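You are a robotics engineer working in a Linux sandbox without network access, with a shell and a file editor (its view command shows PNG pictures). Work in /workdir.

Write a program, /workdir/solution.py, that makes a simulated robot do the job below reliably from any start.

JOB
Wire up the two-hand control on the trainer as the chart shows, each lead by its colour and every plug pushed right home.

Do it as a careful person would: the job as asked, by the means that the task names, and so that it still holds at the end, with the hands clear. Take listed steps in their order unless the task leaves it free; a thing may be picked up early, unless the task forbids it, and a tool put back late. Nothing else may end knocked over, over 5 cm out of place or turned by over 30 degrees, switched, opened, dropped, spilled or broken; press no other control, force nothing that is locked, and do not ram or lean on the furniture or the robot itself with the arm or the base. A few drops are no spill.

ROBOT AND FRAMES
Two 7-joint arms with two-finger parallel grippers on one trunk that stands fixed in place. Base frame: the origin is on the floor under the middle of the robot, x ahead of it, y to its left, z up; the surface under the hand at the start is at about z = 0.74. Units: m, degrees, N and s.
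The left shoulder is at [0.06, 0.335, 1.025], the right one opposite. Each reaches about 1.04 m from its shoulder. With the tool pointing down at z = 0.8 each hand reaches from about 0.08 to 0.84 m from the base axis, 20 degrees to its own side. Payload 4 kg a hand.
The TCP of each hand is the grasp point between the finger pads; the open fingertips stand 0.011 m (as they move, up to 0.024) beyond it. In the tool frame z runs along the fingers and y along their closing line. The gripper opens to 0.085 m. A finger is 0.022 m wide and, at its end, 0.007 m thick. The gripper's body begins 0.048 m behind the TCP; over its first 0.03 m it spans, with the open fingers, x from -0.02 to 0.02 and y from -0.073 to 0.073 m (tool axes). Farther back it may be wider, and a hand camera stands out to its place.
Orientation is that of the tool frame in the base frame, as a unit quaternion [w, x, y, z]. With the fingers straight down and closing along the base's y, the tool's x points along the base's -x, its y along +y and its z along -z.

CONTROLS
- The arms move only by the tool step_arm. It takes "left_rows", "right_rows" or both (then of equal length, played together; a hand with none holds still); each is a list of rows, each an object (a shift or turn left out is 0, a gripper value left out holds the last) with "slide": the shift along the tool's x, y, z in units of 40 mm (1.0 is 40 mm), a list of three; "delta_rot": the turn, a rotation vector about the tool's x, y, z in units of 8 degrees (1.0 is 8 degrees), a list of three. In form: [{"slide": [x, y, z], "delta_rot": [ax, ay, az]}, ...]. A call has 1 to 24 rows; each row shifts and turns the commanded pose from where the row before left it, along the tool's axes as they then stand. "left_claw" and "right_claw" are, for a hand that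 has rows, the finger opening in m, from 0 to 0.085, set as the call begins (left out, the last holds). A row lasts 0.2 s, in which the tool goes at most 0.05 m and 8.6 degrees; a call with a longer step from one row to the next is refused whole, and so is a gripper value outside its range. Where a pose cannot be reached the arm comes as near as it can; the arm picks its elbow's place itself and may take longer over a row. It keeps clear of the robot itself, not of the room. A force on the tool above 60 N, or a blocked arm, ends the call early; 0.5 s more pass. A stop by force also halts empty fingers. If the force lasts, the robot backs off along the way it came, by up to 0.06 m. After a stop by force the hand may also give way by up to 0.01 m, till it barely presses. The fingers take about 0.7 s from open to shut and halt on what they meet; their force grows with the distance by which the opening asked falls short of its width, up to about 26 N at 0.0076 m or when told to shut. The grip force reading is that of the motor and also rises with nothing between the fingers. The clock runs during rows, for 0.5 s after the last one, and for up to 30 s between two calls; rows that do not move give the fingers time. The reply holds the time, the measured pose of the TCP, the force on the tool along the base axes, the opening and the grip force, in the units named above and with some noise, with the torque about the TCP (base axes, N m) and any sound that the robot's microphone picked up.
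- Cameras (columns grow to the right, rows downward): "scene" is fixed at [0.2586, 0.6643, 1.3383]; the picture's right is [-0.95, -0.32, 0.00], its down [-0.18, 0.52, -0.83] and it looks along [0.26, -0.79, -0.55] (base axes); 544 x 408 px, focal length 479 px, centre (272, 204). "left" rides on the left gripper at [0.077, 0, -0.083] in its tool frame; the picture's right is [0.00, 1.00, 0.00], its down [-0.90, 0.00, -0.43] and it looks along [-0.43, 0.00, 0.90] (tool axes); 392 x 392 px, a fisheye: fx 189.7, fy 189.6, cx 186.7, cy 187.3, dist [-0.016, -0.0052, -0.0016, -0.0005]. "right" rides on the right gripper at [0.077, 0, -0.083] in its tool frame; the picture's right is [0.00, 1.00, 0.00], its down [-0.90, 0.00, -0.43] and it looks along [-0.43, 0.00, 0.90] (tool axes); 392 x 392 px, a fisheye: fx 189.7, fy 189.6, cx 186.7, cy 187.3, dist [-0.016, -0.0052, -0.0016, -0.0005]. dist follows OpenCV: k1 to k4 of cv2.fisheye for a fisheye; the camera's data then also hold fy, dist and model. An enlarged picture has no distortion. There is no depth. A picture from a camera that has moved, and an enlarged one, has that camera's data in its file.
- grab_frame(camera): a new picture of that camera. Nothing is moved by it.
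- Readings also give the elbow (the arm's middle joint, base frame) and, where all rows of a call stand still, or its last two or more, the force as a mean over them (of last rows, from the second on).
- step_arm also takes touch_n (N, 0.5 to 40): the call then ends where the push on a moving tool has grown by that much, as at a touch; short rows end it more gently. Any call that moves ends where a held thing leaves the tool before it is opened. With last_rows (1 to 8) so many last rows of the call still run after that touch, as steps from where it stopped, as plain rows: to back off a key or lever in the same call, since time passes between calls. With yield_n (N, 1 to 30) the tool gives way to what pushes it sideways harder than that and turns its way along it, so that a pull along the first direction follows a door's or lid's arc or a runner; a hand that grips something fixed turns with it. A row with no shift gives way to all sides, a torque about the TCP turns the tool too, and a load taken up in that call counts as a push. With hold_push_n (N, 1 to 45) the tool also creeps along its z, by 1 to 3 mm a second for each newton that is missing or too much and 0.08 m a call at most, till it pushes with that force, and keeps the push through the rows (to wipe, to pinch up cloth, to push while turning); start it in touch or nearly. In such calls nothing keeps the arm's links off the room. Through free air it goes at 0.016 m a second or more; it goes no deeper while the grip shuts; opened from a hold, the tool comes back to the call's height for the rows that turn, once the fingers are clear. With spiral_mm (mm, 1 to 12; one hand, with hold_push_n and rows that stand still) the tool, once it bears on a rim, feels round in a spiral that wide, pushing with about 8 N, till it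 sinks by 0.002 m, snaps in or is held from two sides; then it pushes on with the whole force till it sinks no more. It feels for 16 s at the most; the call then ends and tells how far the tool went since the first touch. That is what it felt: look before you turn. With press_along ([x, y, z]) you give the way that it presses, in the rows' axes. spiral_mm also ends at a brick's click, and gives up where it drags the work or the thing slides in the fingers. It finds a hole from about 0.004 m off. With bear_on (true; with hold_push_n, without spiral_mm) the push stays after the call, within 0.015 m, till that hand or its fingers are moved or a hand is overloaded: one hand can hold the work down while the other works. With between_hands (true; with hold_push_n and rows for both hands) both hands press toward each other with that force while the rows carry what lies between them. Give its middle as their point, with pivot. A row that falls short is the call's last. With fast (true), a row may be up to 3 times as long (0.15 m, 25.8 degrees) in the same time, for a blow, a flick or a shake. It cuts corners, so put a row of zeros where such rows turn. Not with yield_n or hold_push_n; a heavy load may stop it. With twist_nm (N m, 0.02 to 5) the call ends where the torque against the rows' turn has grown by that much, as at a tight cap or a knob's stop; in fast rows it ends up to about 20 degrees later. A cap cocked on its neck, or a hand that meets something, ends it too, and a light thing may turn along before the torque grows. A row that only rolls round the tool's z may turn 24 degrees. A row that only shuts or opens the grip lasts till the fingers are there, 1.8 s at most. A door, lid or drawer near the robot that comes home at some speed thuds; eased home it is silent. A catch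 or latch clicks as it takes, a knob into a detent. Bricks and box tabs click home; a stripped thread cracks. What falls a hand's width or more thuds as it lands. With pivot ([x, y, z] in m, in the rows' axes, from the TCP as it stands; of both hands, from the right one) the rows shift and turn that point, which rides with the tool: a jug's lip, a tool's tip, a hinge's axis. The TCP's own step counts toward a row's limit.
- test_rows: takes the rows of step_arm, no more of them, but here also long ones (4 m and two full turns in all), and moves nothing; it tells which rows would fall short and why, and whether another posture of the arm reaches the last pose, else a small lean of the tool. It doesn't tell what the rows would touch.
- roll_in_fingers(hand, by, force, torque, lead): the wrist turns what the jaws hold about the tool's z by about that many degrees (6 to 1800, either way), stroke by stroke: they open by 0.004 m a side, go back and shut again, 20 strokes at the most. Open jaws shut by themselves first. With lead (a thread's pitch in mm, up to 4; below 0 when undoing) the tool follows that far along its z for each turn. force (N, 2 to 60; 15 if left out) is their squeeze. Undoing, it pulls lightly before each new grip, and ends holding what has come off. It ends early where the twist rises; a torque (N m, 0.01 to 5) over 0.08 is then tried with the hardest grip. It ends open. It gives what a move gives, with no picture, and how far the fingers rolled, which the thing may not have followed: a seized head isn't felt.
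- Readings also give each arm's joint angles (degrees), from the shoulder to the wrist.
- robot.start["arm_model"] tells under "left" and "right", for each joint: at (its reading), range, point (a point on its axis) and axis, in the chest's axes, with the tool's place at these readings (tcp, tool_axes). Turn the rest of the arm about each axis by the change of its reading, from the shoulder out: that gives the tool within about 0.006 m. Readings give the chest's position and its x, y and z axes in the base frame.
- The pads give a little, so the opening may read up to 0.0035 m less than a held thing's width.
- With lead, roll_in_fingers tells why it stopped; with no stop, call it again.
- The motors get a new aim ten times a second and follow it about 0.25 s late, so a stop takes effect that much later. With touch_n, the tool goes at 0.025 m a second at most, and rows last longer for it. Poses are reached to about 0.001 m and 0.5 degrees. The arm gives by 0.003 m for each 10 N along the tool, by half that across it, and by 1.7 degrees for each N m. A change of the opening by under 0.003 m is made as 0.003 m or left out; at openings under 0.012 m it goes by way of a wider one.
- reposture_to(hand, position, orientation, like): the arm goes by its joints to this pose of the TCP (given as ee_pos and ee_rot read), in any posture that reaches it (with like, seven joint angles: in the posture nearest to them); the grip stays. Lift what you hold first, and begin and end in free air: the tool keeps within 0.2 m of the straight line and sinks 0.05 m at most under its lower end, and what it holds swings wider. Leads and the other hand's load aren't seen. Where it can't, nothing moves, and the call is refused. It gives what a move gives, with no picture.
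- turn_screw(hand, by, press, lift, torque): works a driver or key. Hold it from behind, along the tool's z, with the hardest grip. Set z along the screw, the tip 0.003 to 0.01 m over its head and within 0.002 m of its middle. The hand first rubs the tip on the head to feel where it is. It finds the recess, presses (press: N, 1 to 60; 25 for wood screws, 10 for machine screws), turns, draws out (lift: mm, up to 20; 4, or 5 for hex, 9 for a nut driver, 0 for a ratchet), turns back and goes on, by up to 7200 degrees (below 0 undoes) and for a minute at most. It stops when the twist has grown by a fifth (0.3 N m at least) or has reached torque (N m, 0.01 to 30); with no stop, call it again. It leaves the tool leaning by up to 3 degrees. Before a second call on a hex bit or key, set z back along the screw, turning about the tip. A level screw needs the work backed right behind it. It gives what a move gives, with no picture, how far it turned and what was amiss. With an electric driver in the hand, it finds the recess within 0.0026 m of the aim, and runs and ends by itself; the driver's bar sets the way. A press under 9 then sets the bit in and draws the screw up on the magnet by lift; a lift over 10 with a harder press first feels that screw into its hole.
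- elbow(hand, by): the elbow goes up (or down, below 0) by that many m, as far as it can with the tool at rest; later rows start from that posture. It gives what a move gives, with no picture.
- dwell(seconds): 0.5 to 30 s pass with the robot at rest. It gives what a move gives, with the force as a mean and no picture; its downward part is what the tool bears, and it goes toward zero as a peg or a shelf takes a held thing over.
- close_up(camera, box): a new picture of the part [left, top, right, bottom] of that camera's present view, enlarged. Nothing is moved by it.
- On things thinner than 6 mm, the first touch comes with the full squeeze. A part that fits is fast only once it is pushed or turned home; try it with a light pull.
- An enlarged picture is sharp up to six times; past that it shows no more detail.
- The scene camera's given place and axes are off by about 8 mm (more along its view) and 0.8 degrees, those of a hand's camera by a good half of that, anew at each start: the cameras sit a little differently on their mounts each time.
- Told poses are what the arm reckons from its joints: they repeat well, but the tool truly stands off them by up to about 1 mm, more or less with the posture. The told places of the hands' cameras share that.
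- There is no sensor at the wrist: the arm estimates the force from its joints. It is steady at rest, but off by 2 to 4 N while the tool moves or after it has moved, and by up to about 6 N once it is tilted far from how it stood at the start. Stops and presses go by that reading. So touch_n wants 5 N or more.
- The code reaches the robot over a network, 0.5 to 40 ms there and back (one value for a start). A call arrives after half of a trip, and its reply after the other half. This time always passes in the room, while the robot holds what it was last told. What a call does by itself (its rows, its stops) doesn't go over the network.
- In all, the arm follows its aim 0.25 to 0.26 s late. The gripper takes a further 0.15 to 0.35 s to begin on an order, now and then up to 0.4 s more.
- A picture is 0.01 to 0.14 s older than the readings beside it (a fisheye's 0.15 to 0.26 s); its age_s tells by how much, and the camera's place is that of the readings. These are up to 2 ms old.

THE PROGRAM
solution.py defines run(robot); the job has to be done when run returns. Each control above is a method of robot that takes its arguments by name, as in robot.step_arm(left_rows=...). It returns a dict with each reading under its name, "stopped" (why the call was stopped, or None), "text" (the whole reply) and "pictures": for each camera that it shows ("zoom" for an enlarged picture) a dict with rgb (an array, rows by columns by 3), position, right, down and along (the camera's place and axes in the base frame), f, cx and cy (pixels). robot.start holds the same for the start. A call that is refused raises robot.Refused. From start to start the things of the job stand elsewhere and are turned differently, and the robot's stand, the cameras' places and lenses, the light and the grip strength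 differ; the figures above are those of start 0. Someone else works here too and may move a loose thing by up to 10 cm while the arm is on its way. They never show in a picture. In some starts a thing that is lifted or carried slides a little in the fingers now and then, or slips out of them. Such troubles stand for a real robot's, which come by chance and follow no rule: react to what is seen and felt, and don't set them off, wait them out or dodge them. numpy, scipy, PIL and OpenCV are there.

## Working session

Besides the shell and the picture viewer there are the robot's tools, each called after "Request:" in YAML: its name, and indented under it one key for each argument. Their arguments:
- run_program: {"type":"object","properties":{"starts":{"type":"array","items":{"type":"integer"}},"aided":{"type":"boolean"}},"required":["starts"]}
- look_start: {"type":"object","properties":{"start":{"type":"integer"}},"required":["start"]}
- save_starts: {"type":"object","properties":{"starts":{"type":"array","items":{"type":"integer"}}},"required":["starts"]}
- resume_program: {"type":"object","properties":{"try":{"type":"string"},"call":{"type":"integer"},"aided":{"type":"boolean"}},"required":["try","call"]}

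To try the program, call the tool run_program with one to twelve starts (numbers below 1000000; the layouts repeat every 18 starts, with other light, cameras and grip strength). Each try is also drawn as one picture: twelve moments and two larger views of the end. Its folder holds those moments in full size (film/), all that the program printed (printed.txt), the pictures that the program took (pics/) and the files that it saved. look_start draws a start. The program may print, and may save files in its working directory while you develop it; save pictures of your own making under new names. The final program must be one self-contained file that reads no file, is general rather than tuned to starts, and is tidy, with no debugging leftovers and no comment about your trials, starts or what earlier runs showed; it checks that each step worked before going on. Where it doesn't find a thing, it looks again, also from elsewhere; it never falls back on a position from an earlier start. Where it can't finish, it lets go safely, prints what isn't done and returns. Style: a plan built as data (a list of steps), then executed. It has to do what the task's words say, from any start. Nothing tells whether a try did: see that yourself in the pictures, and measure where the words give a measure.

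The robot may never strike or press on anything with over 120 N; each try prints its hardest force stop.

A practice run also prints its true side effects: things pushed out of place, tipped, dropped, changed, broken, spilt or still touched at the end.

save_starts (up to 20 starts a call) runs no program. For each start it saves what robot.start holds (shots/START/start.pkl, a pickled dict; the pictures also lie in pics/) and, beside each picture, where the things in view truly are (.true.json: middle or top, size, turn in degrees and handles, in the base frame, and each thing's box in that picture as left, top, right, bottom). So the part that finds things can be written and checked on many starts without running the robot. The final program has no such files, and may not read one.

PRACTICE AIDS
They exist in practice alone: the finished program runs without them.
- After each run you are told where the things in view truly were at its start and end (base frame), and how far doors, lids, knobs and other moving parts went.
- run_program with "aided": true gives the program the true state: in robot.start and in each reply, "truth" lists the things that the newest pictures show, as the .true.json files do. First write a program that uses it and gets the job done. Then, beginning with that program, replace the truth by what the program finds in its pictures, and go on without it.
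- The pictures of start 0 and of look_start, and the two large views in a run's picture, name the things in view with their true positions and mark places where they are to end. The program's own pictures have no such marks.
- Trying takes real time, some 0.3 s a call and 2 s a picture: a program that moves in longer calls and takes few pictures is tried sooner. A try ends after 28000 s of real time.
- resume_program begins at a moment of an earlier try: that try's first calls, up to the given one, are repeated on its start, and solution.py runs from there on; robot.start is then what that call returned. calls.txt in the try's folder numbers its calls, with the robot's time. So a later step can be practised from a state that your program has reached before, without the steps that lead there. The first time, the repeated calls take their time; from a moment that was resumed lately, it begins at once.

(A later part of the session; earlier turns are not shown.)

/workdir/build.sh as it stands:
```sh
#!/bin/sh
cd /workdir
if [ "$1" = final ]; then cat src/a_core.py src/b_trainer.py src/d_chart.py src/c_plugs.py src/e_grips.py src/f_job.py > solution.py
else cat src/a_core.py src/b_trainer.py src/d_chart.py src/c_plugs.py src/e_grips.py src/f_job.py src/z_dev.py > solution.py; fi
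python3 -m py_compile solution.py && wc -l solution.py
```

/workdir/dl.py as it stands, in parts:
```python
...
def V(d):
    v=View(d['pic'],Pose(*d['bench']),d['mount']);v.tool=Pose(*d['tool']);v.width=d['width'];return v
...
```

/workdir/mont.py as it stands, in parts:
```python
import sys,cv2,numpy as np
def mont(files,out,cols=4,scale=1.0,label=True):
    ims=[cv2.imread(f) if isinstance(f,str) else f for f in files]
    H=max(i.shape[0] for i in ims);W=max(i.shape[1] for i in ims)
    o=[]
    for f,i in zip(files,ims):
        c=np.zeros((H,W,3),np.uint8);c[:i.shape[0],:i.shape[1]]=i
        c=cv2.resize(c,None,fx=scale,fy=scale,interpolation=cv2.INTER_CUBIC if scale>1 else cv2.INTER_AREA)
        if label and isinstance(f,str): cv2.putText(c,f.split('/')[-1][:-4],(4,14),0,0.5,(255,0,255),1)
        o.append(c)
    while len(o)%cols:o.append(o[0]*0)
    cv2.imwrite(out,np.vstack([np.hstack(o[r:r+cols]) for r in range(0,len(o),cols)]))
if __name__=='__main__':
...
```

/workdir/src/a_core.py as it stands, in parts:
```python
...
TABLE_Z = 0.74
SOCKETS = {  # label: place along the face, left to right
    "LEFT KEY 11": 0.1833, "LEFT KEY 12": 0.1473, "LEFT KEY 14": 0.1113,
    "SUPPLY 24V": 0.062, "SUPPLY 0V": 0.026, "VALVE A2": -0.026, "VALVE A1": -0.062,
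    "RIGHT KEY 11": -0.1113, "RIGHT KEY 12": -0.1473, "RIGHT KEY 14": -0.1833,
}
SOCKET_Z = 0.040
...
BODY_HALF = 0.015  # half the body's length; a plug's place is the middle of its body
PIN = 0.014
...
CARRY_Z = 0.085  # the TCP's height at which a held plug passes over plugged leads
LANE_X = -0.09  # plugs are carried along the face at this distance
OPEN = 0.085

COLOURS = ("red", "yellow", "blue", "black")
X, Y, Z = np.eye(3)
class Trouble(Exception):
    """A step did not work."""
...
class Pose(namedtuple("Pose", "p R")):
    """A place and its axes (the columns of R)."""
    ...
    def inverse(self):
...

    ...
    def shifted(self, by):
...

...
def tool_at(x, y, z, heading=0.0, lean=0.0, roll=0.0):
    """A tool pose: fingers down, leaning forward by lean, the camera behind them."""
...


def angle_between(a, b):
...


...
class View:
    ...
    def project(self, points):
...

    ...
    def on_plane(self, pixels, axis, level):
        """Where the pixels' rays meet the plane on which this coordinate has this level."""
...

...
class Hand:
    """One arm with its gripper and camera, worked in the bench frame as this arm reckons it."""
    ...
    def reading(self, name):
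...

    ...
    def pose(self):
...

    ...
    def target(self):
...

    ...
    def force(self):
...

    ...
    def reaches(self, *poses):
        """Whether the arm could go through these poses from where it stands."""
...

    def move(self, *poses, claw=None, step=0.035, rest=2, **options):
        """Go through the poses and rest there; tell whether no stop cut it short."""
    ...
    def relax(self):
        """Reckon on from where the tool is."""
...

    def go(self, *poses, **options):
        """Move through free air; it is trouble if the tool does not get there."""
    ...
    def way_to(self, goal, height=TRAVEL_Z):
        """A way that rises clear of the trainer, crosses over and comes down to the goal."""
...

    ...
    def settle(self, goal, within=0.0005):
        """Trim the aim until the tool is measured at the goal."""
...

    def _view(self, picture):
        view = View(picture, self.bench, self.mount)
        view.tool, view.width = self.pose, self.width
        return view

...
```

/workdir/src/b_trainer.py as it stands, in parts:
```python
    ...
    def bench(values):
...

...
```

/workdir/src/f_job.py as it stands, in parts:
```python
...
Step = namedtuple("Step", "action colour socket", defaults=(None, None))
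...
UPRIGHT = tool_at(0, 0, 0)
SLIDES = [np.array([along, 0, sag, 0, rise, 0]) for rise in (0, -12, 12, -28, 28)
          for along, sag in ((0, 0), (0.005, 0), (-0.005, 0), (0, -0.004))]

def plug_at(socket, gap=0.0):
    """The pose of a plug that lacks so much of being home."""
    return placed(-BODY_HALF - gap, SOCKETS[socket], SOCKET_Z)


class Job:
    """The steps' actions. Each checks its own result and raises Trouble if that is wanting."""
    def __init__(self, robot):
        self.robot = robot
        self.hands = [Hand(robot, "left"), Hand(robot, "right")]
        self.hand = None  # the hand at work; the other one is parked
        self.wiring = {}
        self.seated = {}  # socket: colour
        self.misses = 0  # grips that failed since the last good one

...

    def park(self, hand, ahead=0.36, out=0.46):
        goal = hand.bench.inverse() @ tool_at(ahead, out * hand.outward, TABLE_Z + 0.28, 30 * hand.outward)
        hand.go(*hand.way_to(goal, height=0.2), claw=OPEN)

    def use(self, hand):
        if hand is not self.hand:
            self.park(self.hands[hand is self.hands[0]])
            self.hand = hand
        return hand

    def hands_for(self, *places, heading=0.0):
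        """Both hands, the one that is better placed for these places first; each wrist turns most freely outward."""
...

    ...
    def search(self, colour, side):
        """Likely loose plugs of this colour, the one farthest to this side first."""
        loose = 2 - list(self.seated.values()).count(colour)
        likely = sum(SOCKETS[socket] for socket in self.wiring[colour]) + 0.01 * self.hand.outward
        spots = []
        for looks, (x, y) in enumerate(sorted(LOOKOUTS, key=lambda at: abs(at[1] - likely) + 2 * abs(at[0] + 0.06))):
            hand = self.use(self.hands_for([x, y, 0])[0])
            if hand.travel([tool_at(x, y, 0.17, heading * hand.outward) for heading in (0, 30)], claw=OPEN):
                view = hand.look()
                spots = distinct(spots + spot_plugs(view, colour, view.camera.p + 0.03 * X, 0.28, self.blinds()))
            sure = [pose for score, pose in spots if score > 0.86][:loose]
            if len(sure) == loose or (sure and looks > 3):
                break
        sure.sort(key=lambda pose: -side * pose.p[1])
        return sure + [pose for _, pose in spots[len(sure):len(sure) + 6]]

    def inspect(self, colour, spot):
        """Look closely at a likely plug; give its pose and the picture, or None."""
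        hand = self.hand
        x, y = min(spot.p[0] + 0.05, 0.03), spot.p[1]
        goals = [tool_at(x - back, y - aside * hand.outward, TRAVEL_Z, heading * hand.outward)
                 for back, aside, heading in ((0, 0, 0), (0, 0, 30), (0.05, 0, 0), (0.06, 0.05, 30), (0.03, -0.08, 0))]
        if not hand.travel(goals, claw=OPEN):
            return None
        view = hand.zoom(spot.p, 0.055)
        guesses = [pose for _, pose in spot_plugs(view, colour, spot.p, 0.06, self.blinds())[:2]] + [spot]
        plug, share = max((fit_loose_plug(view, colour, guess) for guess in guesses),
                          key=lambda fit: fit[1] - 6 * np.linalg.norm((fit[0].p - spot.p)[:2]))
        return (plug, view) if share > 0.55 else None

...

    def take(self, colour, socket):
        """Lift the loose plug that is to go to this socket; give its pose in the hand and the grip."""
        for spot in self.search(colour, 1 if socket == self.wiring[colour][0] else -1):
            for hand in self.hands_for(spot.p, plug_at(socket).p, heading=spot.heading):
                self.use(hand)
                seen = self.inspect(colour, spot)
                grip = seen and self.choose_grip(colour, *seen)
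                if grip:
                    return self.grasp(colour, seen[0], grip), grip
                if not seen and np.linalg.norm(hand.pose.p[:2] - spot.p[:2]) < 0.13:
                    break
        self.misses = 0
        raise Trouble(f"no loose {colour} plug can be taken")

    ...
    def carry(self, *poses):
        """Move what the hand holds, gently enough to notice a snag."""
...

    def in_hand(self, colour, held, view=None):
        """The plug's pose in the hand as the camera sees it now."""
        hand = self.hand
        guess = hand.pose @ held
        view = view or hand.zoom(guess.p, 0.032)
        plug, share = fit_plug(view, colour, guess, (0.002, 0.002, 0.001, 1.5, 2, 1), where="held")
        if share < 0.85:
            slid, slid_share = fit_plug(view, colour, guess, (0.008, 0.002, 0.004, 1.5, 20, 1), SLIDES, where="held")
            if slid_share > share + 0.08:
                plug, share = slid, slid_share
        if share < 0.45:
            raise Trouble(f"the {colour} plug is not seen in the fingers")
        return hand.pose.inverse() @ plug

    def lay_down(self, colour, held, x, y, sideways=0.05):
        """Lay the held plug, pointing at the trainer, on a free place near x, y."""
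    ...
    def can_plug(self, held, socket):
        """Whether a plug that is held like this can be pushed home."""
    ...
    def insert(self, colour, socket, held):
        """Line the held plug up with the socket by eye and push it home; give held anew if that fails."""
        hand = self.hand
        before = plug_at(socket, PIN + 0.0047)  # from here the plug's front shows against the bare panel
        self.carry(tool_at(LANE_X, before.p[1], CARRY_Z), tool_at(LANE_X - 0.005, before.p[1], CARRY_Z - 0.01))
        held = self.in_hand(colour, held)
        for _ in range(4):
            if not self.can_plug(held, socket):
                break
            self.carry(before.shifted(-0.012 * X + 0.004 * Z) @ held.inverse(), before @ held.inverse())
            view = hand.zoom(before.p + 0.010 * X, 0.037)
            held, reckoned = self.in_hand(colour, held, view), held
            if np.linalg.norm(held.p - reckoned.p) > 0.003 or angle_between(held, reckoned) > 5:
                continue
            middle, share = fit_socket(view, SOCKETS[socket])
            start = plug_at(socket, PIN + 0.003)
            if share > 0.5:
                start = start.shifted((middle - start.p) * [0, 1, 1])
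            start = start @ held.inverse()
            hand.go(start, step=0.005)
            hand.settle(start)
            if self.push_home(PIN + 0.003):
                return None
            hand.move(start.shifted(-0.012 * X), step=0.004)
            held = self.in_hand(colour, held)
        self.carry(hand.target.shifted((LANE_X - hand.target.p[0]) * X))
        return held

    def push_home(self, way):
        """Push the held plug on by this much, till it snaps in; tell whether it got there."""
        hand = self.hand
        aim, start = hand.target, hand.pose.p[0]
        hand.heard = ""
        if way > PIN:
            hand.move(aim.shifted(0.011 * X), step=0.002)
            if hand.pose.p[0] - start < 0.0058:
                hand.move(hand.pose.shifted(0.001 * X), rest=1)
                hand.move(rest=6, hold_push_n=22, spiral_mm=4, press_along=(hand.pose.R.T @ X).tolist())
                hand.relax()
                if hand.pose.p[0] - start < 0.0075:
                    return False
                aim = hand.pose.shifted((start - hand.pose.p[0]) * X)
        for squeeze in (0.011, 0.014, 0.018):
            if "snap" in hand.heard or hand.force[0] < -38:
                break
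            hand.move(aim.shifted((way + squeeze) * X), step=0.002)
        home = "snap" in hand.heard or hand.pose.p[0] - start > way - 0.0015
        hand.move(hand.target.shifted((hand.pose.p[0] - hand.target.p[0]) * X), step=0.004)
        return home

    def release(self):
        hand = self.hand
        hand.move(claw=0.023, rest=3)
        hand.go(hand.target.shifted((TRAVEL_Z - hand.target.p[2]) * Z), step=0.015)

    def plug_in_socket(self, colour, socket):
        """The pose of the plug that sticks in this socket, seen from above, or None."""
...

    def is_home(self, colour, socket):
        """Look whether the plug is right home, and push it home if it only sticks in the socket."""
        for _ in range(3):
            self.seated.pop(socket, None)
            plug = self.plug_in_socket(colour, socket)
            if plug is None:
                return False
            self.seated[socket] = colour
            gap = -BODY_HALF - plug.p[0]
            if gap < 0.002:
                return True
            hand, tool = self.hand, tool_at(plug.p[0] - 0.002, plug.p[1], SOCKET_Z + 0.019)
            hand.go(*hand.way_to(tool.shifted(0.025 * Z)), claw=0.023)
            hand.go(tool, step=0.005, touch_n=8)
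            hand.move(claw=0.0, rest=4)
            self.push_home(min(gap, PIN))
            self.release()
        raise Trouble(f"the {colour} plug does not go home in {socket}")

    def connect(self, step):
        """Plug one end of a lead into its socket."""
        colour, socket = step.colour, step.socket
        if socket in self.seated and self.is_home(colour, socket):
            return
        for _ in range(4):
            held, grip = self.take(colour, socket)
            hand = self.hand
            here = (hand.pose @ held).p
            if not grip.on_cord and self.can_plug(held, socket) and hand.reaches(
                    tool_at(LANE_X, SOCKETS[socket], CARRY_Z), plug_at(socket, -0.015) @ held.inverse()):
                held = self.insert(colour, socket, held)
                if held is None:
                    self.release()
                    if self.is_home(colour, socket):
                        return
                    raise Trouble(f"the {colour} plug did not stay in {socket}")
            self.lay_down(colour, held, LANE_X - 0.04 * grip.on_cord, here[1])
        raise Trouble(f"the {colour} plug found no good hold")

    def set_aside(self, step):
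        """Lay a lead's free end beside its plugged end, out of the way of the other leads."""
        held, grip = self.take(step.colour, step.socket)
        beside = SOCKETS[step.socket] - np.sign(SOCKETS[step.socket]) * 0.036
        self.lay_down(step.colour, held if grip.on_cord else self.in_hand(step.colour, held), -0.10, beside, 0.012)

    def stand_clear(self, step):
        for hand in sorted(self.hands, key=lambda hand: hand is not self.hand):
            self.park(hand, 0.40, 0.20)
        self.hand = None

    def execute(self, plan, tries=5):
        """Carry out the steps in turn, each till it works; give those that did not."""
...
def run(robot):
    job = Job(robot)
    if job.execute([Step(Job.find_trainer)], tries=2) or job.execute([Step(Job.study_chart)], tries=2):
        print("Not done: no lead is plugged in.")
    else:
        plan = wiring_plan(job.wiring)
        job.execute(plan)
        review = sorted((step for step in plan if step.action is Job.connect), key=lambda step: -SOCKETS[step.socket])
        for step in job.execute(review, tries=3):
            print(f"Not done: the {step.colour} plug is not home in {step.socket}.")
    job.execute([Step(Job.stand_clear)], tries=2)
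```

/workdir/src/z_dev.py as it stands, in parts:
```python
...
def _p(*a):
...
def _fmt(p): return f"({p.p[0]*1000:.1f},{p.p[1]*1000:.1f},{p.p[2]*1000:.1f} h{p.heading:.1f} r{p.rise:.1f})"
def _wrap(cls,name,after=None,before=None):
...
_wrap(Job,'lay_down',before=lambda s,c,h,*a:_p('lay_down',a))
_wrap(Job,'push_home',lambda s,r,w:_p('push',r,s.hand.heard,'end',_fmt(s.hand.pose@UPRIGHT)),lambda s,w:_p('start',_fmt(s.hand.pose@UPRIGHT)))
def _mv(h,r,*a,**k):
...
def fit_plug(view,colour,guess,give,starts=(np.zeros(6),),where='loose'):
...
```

```bash
cd /workdir && cat > t18.py <<'E'
exec(open('dl.py').read())
import re
hits=[];band=[]
for r in sorted(glob.glob('runs/01[46]*/views.pkl')):
    VS=pickle.load(open(r,'rb'))
    for d in VS:
        if d['fits'] and d['fits'][0][4] and d['tool'][0][0]>-0.06:
            f=max(d['fits'],key=lambda f:f[3]);v=V(d);P=Pose(*f[2])
            q=v.on_plane(v.project(P.carry([0.0144,0,0.0059])),0,0.0)
            hits.append([q[2]*1000,(P.p[0]+0.015)*1000,P.p[2]*1000])
            zs=np.arange(0.012,0.034,0.0002);y=P.p[1]+0.034*(1 if abs(P.p[1])<0.15 else -np.sign(P.p[1]))
print(np.percentile(hits,[0,10,50,90,100],axis=0))
rows=[]
for r in sorted(glob.glob('runs/01[1246]*/log.txt')):
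    L=open(r).read().splitlines()
    for i,l in enumerate(L):
        if '] start (' in l and 'socket' in L[i-1]:
            a=np.array(re.findall(r'-?\d+\.\d',l),float)
            m=np.array(re.findall(r'-?\d+\.\d*',L[i+1].split('}')[1])[:8],float)
            col=L[i-2].split()[3]
            j=i+1
            while 'push' not in L[j].split()[1]:j+=1
            b=np.array(re.findall(r'-?\d+\.\d',L[j]),float)
            s=np.array(re.findall(r'-?\d+\.\d*',L[i-1].split('socket')[1])[:3],float)
            if 'snap' in L[j]:rows.append((col,'left' in L[i+1],b[1]-a[1],b[2]-a[2]-np.radians(-b[4]+a[4])*0,m[5],s[1],s[2]))
import collections
for col in COLOURS:
  for left in (True,False):
    A=np.array([r[2:] for r in rows if r[0]==col and r[1]==left])
    if len(A):print(col,left,len(A),'mean',A.mean(0).round(2),'sd',A.std(0).round(2),'max',np.abs(A).max(0))
E
python3 t18.py; python3 - <<'E'
import pickle,glob
for n in [35]+list(range(40,59)):
    s=pickle.load(open(f'/workdir/shots/{n}/start.pkl','rb'))
    print(n,[round(a) for a in s['left_joint angles']],[round(a) for a in s['right_joint angles']],s['left_ee_pos'],s['right_ee_pos'])
E
```

```text
[[ 20.1 -20.9  36.8]
 [ 22.6 -20.   38. ]
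 [ 24.8 -19.2  39.3]
 [ 27.1 -18.3  40.3]
 [ 28.9 -17.3  40.9]]
red True 37 mean [ 0.1 -0.6 -6.   0.5  0.5] sd [0.4 0.5 1.2 0.2 0.3] max [ 0.8  1.8 10.   1.1  1.1]
yellow False 38 mean [ 0.2 -0.9 -5.6  0.1  0.5] sd [0.4 0.5 0.9 0.2 0.5] max [1.1 2.  7.5 0.6 1.9]
blue True 9 mean [-0.  -0.4 -6.   0.4  0.3] sd [0.4 0.4 0.9 0.1 0.2] max [0.6 1.3 7.6 0.6 0.5]
blue False 29 mean [ 0.1 -0.4 -5.6  0.3  0.3] sd [0.3 0.5 1.1 0.2 0.3] max [0.8 1.2 7.7 0.5 1. ]
black True 22 mean [ 0.  -0.5 -5.8  0.5  0.4] sd [0.4 0.4 1.  0.3 0.3] max [1.1 1.5 8.3 0.9 0.8]
black False 13 mean [ 0.1 -1.  -5.2  0.1  0.3] sd [0.3 0.5 1.2 0.2 0.3] max [0.7 1.6 6.7 0.5 0.9]
35 [24, 24, -16, 63, 6, 94, 141] [114, -35, 75, 90, 34, 98, 143] [0.4556, 0.0652, 1.1239] [0.4142, -0.3523, 1.1117]
40 [4, 34, -36, 70, 19, 82, 142] [-39, 35, -83, 83, 34, 92, 139] [0.5296, 0.1219, 1.0288] [0.4681, -0.2762, 1.0788]
41 [-13, 21, -35, 84, 12, 79, 158] [3, 22, -37, 84, 14, 78, 139] [0.4846, 0.2447, 1.0516] [0.4429, -0.1231, 1.0435]
42 [0, 13, -28, 82, 6, 87, 151] [-9, 30, -46, 76, 21, 82, 144] [0.4233, 0.1793, 1.1096] [0.512, -0.1819, 1.041]
43 [12, 20, -26, 72, 9, 90, 143] [-47, 38, -88, 93, 38, 87, 136] [0.4468, 0.1094, 1.1101] [0.4509, -0.3037, 1.0358]
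44 [21, 23, -18, 75, 7, 83, 141] [-37, 29, -72, 83, 28, 88, 146] [0.4539, 0.076, 1.064] [0.4697, -0.2747, 1.0765]
45 [-8, 13, -38, 83, 8, 87, 150] [8, 22, -32, 82, 12, 79, 140] [0.4196, 0.1874, 1.1088] [0.4458, -0.1118, 1.0481]
46 [8, 11, -16, 82, 3, 88, 155] [-18, 32, -58, 79, 27, 84, 141] [0.4203, 0.1871, 1.116] [0.5028, -0.2045, 1.045]
47 [-14, 29, -49, 79, 21, 82, 146] [7, 20, -32, 80, 11, 83, 142] [0.5041, 0.2039, 1.0449] [0.4439, -0.1211, 1.0737]
48 [-44, 21, -69, 80, 20, 92, 157] [-10, 31, -47, 80, 22, 79, 143] [0.4462, 0.3104, 1.1248] [0.5108, -0.1861, 1.0198]
49 [-15, 31, -54, 80, 25, 82, 142] [-11, 18, -48, 84, 14, 84, 143] [0.5055, 0.1985, 1.0353] [0.428, -0.168, 1.0836]
50 [-7, 16, -39, 89, 10, 79, 147] [-10, 19, -49, 82, 14, 85, 142] [0.4251, 0.1771, 1.061] [0.4308, -0.1618, 1.0887]
51 [-2, 20, -39, 86, 12, 79, 142] [-48, 17, -82, 89, 17, 89, 146] [0.4363, 0.1445, 1.0558] [0.3891, -0.2441, 1.1144]
52 [-2, 21, -43, 80, 14, 84, 139] [122, -34, 81, 85, 34, 99, 143] [0.4402, 0.1318, 1.0785] [0.4353, -0.3259, 1.1233]
53 [27, 23, -12, 64, 5, 93, 142] [-49, 38, -90, 92, 38, 88, 137] [0.4555, 0.0641, 1.1182] [0.4445, -0.3137, 1.0447]
54 [7, 21, -31, 84, 11, 79, 142] [-21, 25, -51, 80, 20, 84, 150] [0.4437, 0.1213, 1.0489] [0.4885, -0.2385, 1.0669]
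55 [-20, 22, -61, 88, 19, 82, 138] [-30, 22, -54, 86, 18, 81, 156] [0.4259, 0.1744, 1.0651] [0.4682, -0.2762, 1.0627]
56 [-5, 17, -39, 85, 10, 82, 146] [-23, 16, -58, 83, 14, 89, 146] [0.4287, 0.1659, 1.079] [0.4152, -0.1996, 1.1156]
57 [7, 18, -28, 78, 8, 86, 146] [-46, 37, -87, 90, 37, 88, 138] [0.4391, 0.1391, 1.0963] [0.4539, -0.2989, 1.0487]
58 [20, 22, -19, 68, 7, 91, 142] [120, -40, 78, 96, 39, 92, 137] [0.4529, 0.0837, 1.1126] [0.4286, -0.3348, 1.0596]
```

```bash
cd /workdir && cat src/a_core.py > solution.py && cat >> solution.py <<'E'
def run(robot):
    H=[Hand(robot,'left'),Hand(robot,'right')]
    for h in H:
        g=tool_at(0.36,0.46*h.outward,0.28,30*h.outward)
        h.go(*h.way_to(g,height=0.2))
        a=np.round(h.reading('joint angles'));t=h.reply['time_s']
        try:
            h.reply=robot.reposture_to(hand=h.side,position=h.reading('ee_pos'),orientation=h.reading('ee_rot'),like=[-50,25,-70,100,25,80,140])
        except robot.Refused as e: print(e)
        print(h.side,a,np.round(h.reading('joint angles')),h.reading('ee_pos'),round(h.reply['time_s']-t,1),h.reply['stopped'])
E
```

```text
(no output)
```

Request:
run_program:
  starts: [26,35]

```text
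start 26: the program ran to its end; ended at 25 s after 4 calls; force stops 0; side effects: none; picture: runs/018_start26/film.png
truly, at the start (base frame, m): red patch lead middle [0.495, 0.216, 0.743]; red patch plug middle [0.582, 0.195, 0.746], turned -77.0 degrees; red patch plug middle [0.565, 0.273, 0.746], turned -77.0 degrees; black patch lead middle [0.412, 0.026, 0.743]; black patch plug middle [0.523, 0.108, 0.746], turned -100.0 degrees; black patch plug middle [0.488, -0.089, 0.746], turned -100.0 degrees; yellow patch lead middle [0.356, -0.239, 0.743]; yellow patch plug middle [0.437, -0.279, 0.746], turned -90.0 degrees; yellow patch plug middle [0.438, -0.199, 0.747], turned -90.0 degrees; blue patch lead middle [0.446, -0.23, 0.743]; blue patch plug middle [0.515, -0.286, 0.746], turned -93.0 degrees; blue patch plug middle [0.519, -0.226, 0.746], turned -93.0 degrees; left trainer key middle [0.625, 0.078, 0.822], slid to -0.0 (shut 0.0, open 0.004); right trainer key middle [0.625, -0.217, 0.822], slid to -0.0 (shut 0.0, open 0.004); wiring chart middle [0.854, -0.048, 0.873], turned -93.0 degrees
truly, at the end (base frame, m): red patch lead middle [0.495, 0.216, 0.743]; red patch plug middle [0.582, 0.195, 0.746], turned -77.0 degrees; red patch plug middle [0.565, 0.273, 0.746], turned -77.0 degrees; black patch lead middle [0.412, 0.026, 0.743]; black patch plug middle [0.523, 0.108, 0.746], turned -100.0 degrees; black patch plug middle [0.488, -0.089, 0.746], turned -100.0 degrees; yellow patch lead middle [0.356, -0.239, 0.743]; yellow patch plug middle [0.437, -0.279, 0.746], turned -90.0 degrees; yellow patch plug middle [0.438, -0.199, 0.747], turned -90.0 degrees; blue patch lead middle [0.446, -0.23, 0.743]; blue patch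 plug middle [0.515, -0.286, 0.746], turned -93.0 degrees; blue patch plug middle [0.519, -0.226, 0.746], turned -93.0 degrees; right trainer key middle [0.625, -0.217, 0.822], slid to -0.0 (shut 0.0, open 0.004)
truly, parts that move: left trainer key slides from 0 (shut) to 4 (open) mm: -0 at the start, -0 to -0 on the way, -0 at the end; right trainer key slides from 0 (shut) to 4 (open) mm: -0 at the start, -0 to -0 on the way, -0 at the end
left [-35.   5. -12. 106.   1.  69. 173.] [-72.  10. -55. 105.   8.  69. 164.] [0.36, 0.4605, 1.0204] 2.7 None
right [  48.   18.   92.  108.  -18.   73. -161.] [-71.  10. -54. 105.   9.  69. 164.] [0.36, -0.4608, 1.0195] 17.0 None

start 35: the program ran to its end; ended at 17 s after 4 calls; force stops 0; side effects: none; picture: runs/018_start35/film.png
truly, at the start (base frame, m): red patch lead middle [0.419, 0.246, 0.743]; red patch plug middle [0.506, 0.225, 0.746], turned -78.0 degrees; red patch plug middle [0.489, 0.303, 0.746], turned -78.0 degrees; black patch lead middle [0.254, -0.077, 0.742]; black patch plug middle [0.301, 0.052, 0.746], turned -66.0 degrees; black patch plug middle [0.381, -0.131, 0.746], turned -66.0 degrees; yellow patch lead middle [0.259, -0.351, 0.743]; yellow patch plug middle [0.34, -0.391, 0.746], turned -90.0 degrees; yellow patch plug middle [0.34, -0.311, 0.746], turned -90.0 degrees; blue patch lead middle [0.318, -0.255, 0.743]; blue patch plug middle [0.402, -0.271, 0.746], turned -80.0 degrees; blue patch plug middle [0.391, -0.212, 0.746], turned -80.0 degrees; left trainer key middle [0.525, 0.078, 0.822], slid to -0.0 (shut 0.0, open 0.004); right trainer key middle [0.525, -0.217, 0.822], slid to -0.0 (shut 0.0, open 0.004)
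truly, at the end (base frame, m): red patch lead middle [0.419, 0.246, 0.743]; red patch plug middle [0.506, 0.225, 0.746], turned -78.0 degrees; red patch plug middle [0.489, 0.303, 0.746], turned -78.0 degrees; black patch lead middle [0.254, -0.077, 0.742]; black patch plug middle [0.301, 0.052, 0.746], turned -66.0 degrees; black patch plug middle [0.381, -0.131, 0.746], turned -66.0 degrees; yellow patch lead middle [0.259, -0.351, 0.743]; yellow patch plug middle [0.34, -0.391, 0.746], turned -90.0 degrees; yellow patch plug middle [0.34, -0.311, 0.746], turned -90.0 degrees; blue patch lead middle [0.318, -0.255, 0.743]; blue patch plug middle [0.402, -0.271, 0.746], turned -80.0 degrees; blue patch plug middle [0.391, -0.212, 0.746], turned -80.0 degrees; right trainer key middle [0.525, -0.217, 0.822], slid to -0.0 (shut 0.0, open 0.004)
truly, parts that move: left trainer key slides from 0 (shut) to 4 (open) mm: -0 at the start, -0 to -0 on the way, -0 at the end; right trainer key slides from 0 (shut) to 4 (open) mm: -0 at the start, -0 to -0 on the way, -0 at the end
left [-17.   4.   7. 107.  -1.  68. 175.] [-73.  10. -56. 106.   9.  69. 164.] [0.3603, 0.4594, 1.0197] 3.6 None
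right [ 91. -39.  76. 108.  38.  84. 127.] [-72.  10. -56. 105.   9.  69. 164.] [0.3596, -0.4605, 1.0202] 7.9 None
```

```bash
cd /workdir && python3 - <<'E'
def sub(s,a,b):
    assert s.count(a)==1,(s.count(a),a)
    return s.replace(a,b)
s=open('src/a_core.py').read()
s=sub(s,'''OPEN = 0.085
''','''OPEN = 0.085
POSTURE = [-55, 20, -55, 90, 15, 80, 150]  # joint angles with elbow up and out and room to turn
''')
s=sub(s,'''    def _view(self, picture):''','''    def limber_up(self):
        """Bring the arm into its freest posture without shifting the tool; this needs free air."""
        if np.abs(np.subtract(self.reading("joint angles"), POSTURE)).max() > 50:
            self.reply = self.robot.reposture_to(hand=self.side, position=self.reading("ee_pos"),
                                                 orientation=self.reading("ee_rot"), like=POSTURE)
            self.relax()

    def _view(self, picture):''')
open('src/a_core.py','w').write(s)

s=open('src/f_job.py').read()
s=sub(s,'''        self.seated = {}  # socket: colour
''','''        self.seated = set()  # the sockets in which a plug sticks
        self.pressed = {}  # socket: how many plugs had popped out by the time it was pressed home
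''')
s=sub(s,'''    def park(self, hand, ahead=0.36, out=0.46):
        goal = hand.bench.inverse() @ tool_at(ahead, out * hand.outward, TABLE_Z + 0.28, 30 * hand.outward)
        hand.go(*hand.way_to(goal, height=0.2), claw=OPEN)

    def use(self, hand):
        if hand is not self.hand:
            self.park(self.hands[hand is self.hands[0]])
            self.hand = hand
        return hand
''','''    def heard(self, sound):
        return sum(hand.heard.count(sound) for hand in self.hands)

    def withdraw(self, hand, out):
        """Take the hand high above the table's front, so far out to its side."""
        goal = hand.bench.inverse() @ tool_at(0.43, out * hand.outward, TABLE_Z + 0.3, 80 * out * hand.outward)
        hand.move(*hand.way_to(goal, height=0.2), claw=OPEN)
        hand.relax()
        if np.linalg.norm(hand.pose.p - goal.p) > 0.08:
            raise Trouble(f"the {hand.side} hand does not get clear")

    def park(self, hand):
        self.withdraw(hand, 0.48)
        hand.limber_up()

    def make_room(self, step):
        for hand in self.hands:
            self.park(hand)

    def use(self, hand):
        if self.hand not in (hand, None):
            self.park(self.hand)
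        self.hand = hand
        return hand
''')
s=sub(s,"loose = 2 - list(self.seated.values()).count(colour)","loose = len(set(self.wiring[colour]) - self.seated)")
s=sub(s,'''    def take(self, colour, socket):''','''    def take(self, colour, socket, shunned=None):''')
s=sub(s,'''            for hand in self.hands_for(spot.p, plug_at(socket).p, heading=spot.heading):
''','''            hands = self.hands_for(spot.p, plug_at(socket).p, heading=spot.heading)
            for hand in sorted(hands, key=lambda hand: hand is shunned):
''')
s=sub(s,'''        if share < 0.85:
            slid, slid_share = fit_plug(view, colour, guess, (0.008, 0.002, 0.004, 1.5, 20, 1), SLIDES, where="held")
            if slid_share > share + 0.08:
                plug, share = slid, slid_share
''','''        if share < 0.8:
            slid, slid_share = fit_plug(view, colour, guess, (0.008, 0.002, 0.004, 1.5, 20, 1), SLIDES, where="held")
            plug = slid if slid_share > share + 0.08 and apart(slid, guess) else guess
            share = max(share, slid_share)
''')
s=sub(s,'''        before = plug_at(socket, PIN + 0.0047)  # from here the plug's front shows against the bare panel
''','''        before = plug_at(socket, PIN + 0.005).shifted(0.0015 * Z)  # here the plug's front shows against bare panel
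''')
s=sub(s,'''before @ held.inverse())
            view =''','''before @ held.inverse())
            hand.settle(before @ held.inverse(), 0.001)
            view =''')
s=sub(s,"if np.linalg.norm(held.p - reckoned.p) > 0.003 or angle_between(held, reckoned) > 5:","if apart(held, reckoned):")
s=sub(s,'''            if self.push_home(PIN + 0.003):
                return None
''','''            if self.enter():
                self.push_home(socket, start.p[0] + PIN + 0.003)
                return None
''')
a=s.index("    def push_home(self, way):");b=s.index("    def release(self):")
s=s[:a]+'''    def enter(self):
        """Slide the pin into the socket that lies just before it, feeling for the hole if need be; tell whether it went."""
        hand = self.hand
        start = hand.pose.p[0]
        hand.move(hand.target.shifted(0.011 * X), step=0.002)
        if hand.pose.p[0] - start > 0.0058:
            return True
        hand.move(hand.pose.shifted(0.001 * X), rest=1)
        hand.move(rest=6, hold_push_n=22, spiral_mm=4, press_along=(hand.pose.R.T @ X).tolist())
        hand.relax()
        return hand.pose.p[0] - start > 0.0075

    def push_home(self, socket, end):
        """Push the held plug harder and harder, till it snaps in with the TCP at about x = end."""
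        hand, snaps = self.hand, self.heard("snap")
        for squeeze in (0.011, 0.014, 0.018):
            hand.move(hand.target.shifted((end + squeeze - hand.target.p[0]) * X), step=0.002)
            if self.heard("snap") > snaps:
                self.pressed[socket] = self.heard("pop")
            if self.heard("snap") > snaps or hand.force[0] < -38:
                break
        hand.move(hand.target.shifted((hand.pose.p[0] - hand.target.p[0]) * X), step=0.004)

'''+s[b:]
a=s.index("    def is_home(self, colour, socket):");b=s.index("    def set_aside(self, step):")
s=s[:a]+'''    def is_home(self, colour, socket):
        """Whether the plug is right home. One that only sticks in the socket is pressed anew, lastly from behind."""
        for behind in (0.003, 0.003, BODY_HALF + 0.012, BODY_HALF + 0.012, None):
            plug = self.plug_in_socket(colour, socket)
            if plug is None:
                self.seated.discard(socket)
                self.pressed.pop(socket, None)
                return False
            self.seated.add(socket)
            gap = -BODY_HALF - plug.p[0]
            if gap < 0.001 and self.pressed.get(socket) == self.heard("pop"):
                return True
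            if behind is None:
                raise Trouble(f"the {colour} plug does not go home in {socket}")
            hand, tool = self.hand, tool_at(plug.p[0] - behind, plug.p[1], SOCKET_Z + 0.019)
            hand.go(*hand.way_to(tool.shifted(0.025 * Z)), claw=0.023)
            hand.go(tool, step=0.005, touch_n=8)
            hand.settle(tool)
            hand.move(claw=0.0, rest=4)
            self.push_home(socket, tool.p[0] + gap)
            self.release()
            if gap < 0.001:
                self.pressed[socket] = self.heard("pop")

    def connect(self, step):
        """Plug one end of a lead into its socket. A plug that sits badly in the fingers is laid down and taken anew."""
        colour, socket = step.colour, step.socket
        if socket in self.seated and self.is_home(colour, socket):
            return
        shunned = None
        for attempt in range(4):
            held, grip = self.take(colour, socket, shunned)
            hand = self.hand
            lifted = (hand.pose @ held).p
            in_reach = hand.reaches(tool_at(LANE_X, SOCKETS[socket], CARRY_Z), plug_at(socket, -0.015) @ held.inverse())
            if in_reach and not grip.on_cord and self.can_plug(held, socket):
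                held = self.insert(colour, socket, held)
                if held is None:
                    self.seated.add(socket)
                    self.release()
                    if self.is_home(colour, socket):
                        return
                    raise Trouble(f"the {colour} plug did not stay in {socket}")
            self.lay_down(colour, held, LANE_X - 0.04 * grip.on_cord, lifted[1])
            shunned = hand if attempt or not in_reach else None
        raise Trouble(f"the {colour} plug found no good hold")

'''+s[b:]
s=sub(s,'''            self.park(hand, 0.40, 0.20)
        self.hand = None
''','''            self.withdraw(hand, 0.2)
''')
s=sub(s,'''def plug_at(socket, gap=0.0):''','''def apart(a, b):
    """Whether two poses of a held plug differ by more than their measuring does."""
    return np.linalg.norm(a.p - b.p) > 0.002 or angle_between(a, b) > 4


def plug_at(socket, gap=0.0):''')
s=sub(s,'''    if job.execute([Step(Job.find_trainer)], tries=2)''','''    job.execute([Step(Job.make_room)], tries=2)
    if job.execute([Step(Job.find_trainer)], tries=2)''')
open('src/f_job.py','w').write(s)

s=open('src/z_dev.py').read()
s=sub(s,"""_wrap(Job,'push_home',lambda s,r,w:_p('push',r,s.hand.heard,'end',_fmt(s.hand.pose@UPRIGHT)),lambda s,w:_p('start',_fmt(s.hand.pose@UPRIGHT)))""",
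"""_wrap(Job,'push_home',lambda s,r,so,e:_p('push','snap'*(so in s.pressed),'end',_fmt(s.hand.pose@UPRIGHT),'ff',s.hand.reading('finger_force')))
_wrap(Job,'enter',before=lambda s:_p('start',_fmt(s.hand.pose@UPRIGHT)))
_wrap(Hand,'limber_up',lambda h,r:_p('  parked',h.side,np.round(h.reading('joint angles'))),lambda h:_p('  parking',h.side,np.round(h.reading('joint angles'))))""")
open('src/z_dev.py','w').write(s)
E
./build.sh; sed -n '/def find_trainer/,/def look_for_keys/p' src/f_job.py
```

```text
1285 solution.py
    def find_trainer(self, step):
        """Find the trainer by its keys, then let each hand measure it by its sockets."""
        pictures = [self.robot.start["pictures"][name] for name in ("left", "right", "scene")]
        rough = next(filter(None, map(bench_from_keys, pictures)), None) or self.look_for_keys()
        for hand in self.hands[::-1]:
            hand.bench = rough
            self.use(hand)
            sightings = []
            for x, y, heading, lean in ((-0.07, 0, 0, 40), (-0.05, -0.13, 0, 10), (-0.05, 0, 30, 20), (-0.05, 0, -30, 20),
                                        (-0.04, 0, 0, 0), (-0.05, 0.13, 0, 10)):
                if hand.travel([tool_at(x, y * hand.outward, TRAVEL_Z, heading * share, lean) for share in (1, 0.5)]):
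                    view = hand.look()
                    collars = find_collars(view)
                    if collars:
                        sightings.append((view.picture, collars))
                        hand.bench, hand.mount, error = fit_bench(sightings, rough)
            if len(sightings) < 3 or error > 0.6:
                raise Trouble("the trainer's sockets are not seen clearly")
            rough = hand.bench

    def look_for_keys(self):
```

```bash
cd /workdir && python3 - <<'E'
def sub(s,a,b):
    assert s.count(a)==1,(s.count(a),a)
    return s.replace(a,b)
s=open('src/f_job.py').read()
s=sub(s,"""                self.pressed.pop(socket, None)
""","")
s=sub(s,"if socket in self.seated and self.is_home(colour, socket):","if socket in self.pressed and self.is_home(colour, socket):")
s=sub(s,"""        hand, snaps = self.hand, self.heard("snap")
""","""        hand, snaps = self.hand, self.heard("snap")
        self.pressed[socket] = None
""")
s=sub(s,"self.pressed.get(socket) == self.heard","self.pressed[socket] == self.heard")
s=sub(s,"""                    self.seated.add(socket)
                    self.release()""","""                    self.release()""")
s=sub(s,"self.pressed = {}  # socket: how many plugs had popped out by the time it was pressed home","self.pressed = {}  # socket: the count of pops heard when its plug went home, None if it has not yet")
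s=sub(s,"return (plug, view) if share > 0.55 else None","""plugged = any(np.linalg.norm(plug.p - plug_at(socket, 0.005).p) < 0.012 for socket in SOCKETS)
        return (plug, view) if share > 0.55 and not plugged else None""")
open('src/f_job.py','w').write(s)
s=open('src/z_dev.py').read()
s=s.replace("'snap'*(so in s.pressed)","'snap'*(s.pressed[so] is not None)")
open('src/z_dev.py','w').write(s)
E
./build.sh
python3 - <<'E'
import re,glob,numpy as np
D=[]
for r in sorted(glob.glob('/workdir/runs/01[1246]*/log.txt')):
    prev=None
    for l in open(r):
        if '] held (' in l or (' held (' in l and 'fit' in l):
            v=np.array(re.findall(r'-?\d+\.\d',l.split('(')[1].split(')')[0]),float)
            if 'fit' in l and prev is not None:
                d=v-prev;D.append(d)
                if abs(d[0])>1.6 or abs(d[2])>1.6 or abs(d[4])>2.5:print(r[14:26],l.strip(),prev)
            prev=v
print(len(D),np.std(D,0))
E
```

```text
1285 solution.py
012_start23/ [272]   fit v54 yellow held (2.2,-0.7,-19.3 h-0.4 r0.6) 1.00 [  3.9   0.  -18.7   0.    0.4]
016_start29/ [136]   fit v30 blue held (5.1,1.1,-23.0 h0.2 r0.1) 0.94 [  3.4   0.  -22.8   0.    0.5]
016_start35/ [60]   fit v14 black held (8.2,1.8,-20.2 h0.0 r-26.7) 0.93 [  2.3   1.4 -19.7  -0.1   0.6]
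016_start35/ [129]   fit v27 black held (8.5,1.5,-19.0 h-0.3 r-27.4) 0.92 [  3.7   1.2 -20.1  -0.    1. ]
016_start35/ [954]   fit v178 red held (5.6,1.7,-21.9 h0.8 r5.5) 0.94 [  4.1   1.6 -19.6   0.7   0.4]
331 [0.55359139 0.52107544 0.26177163 0.18116815 2.2170263 ]
```

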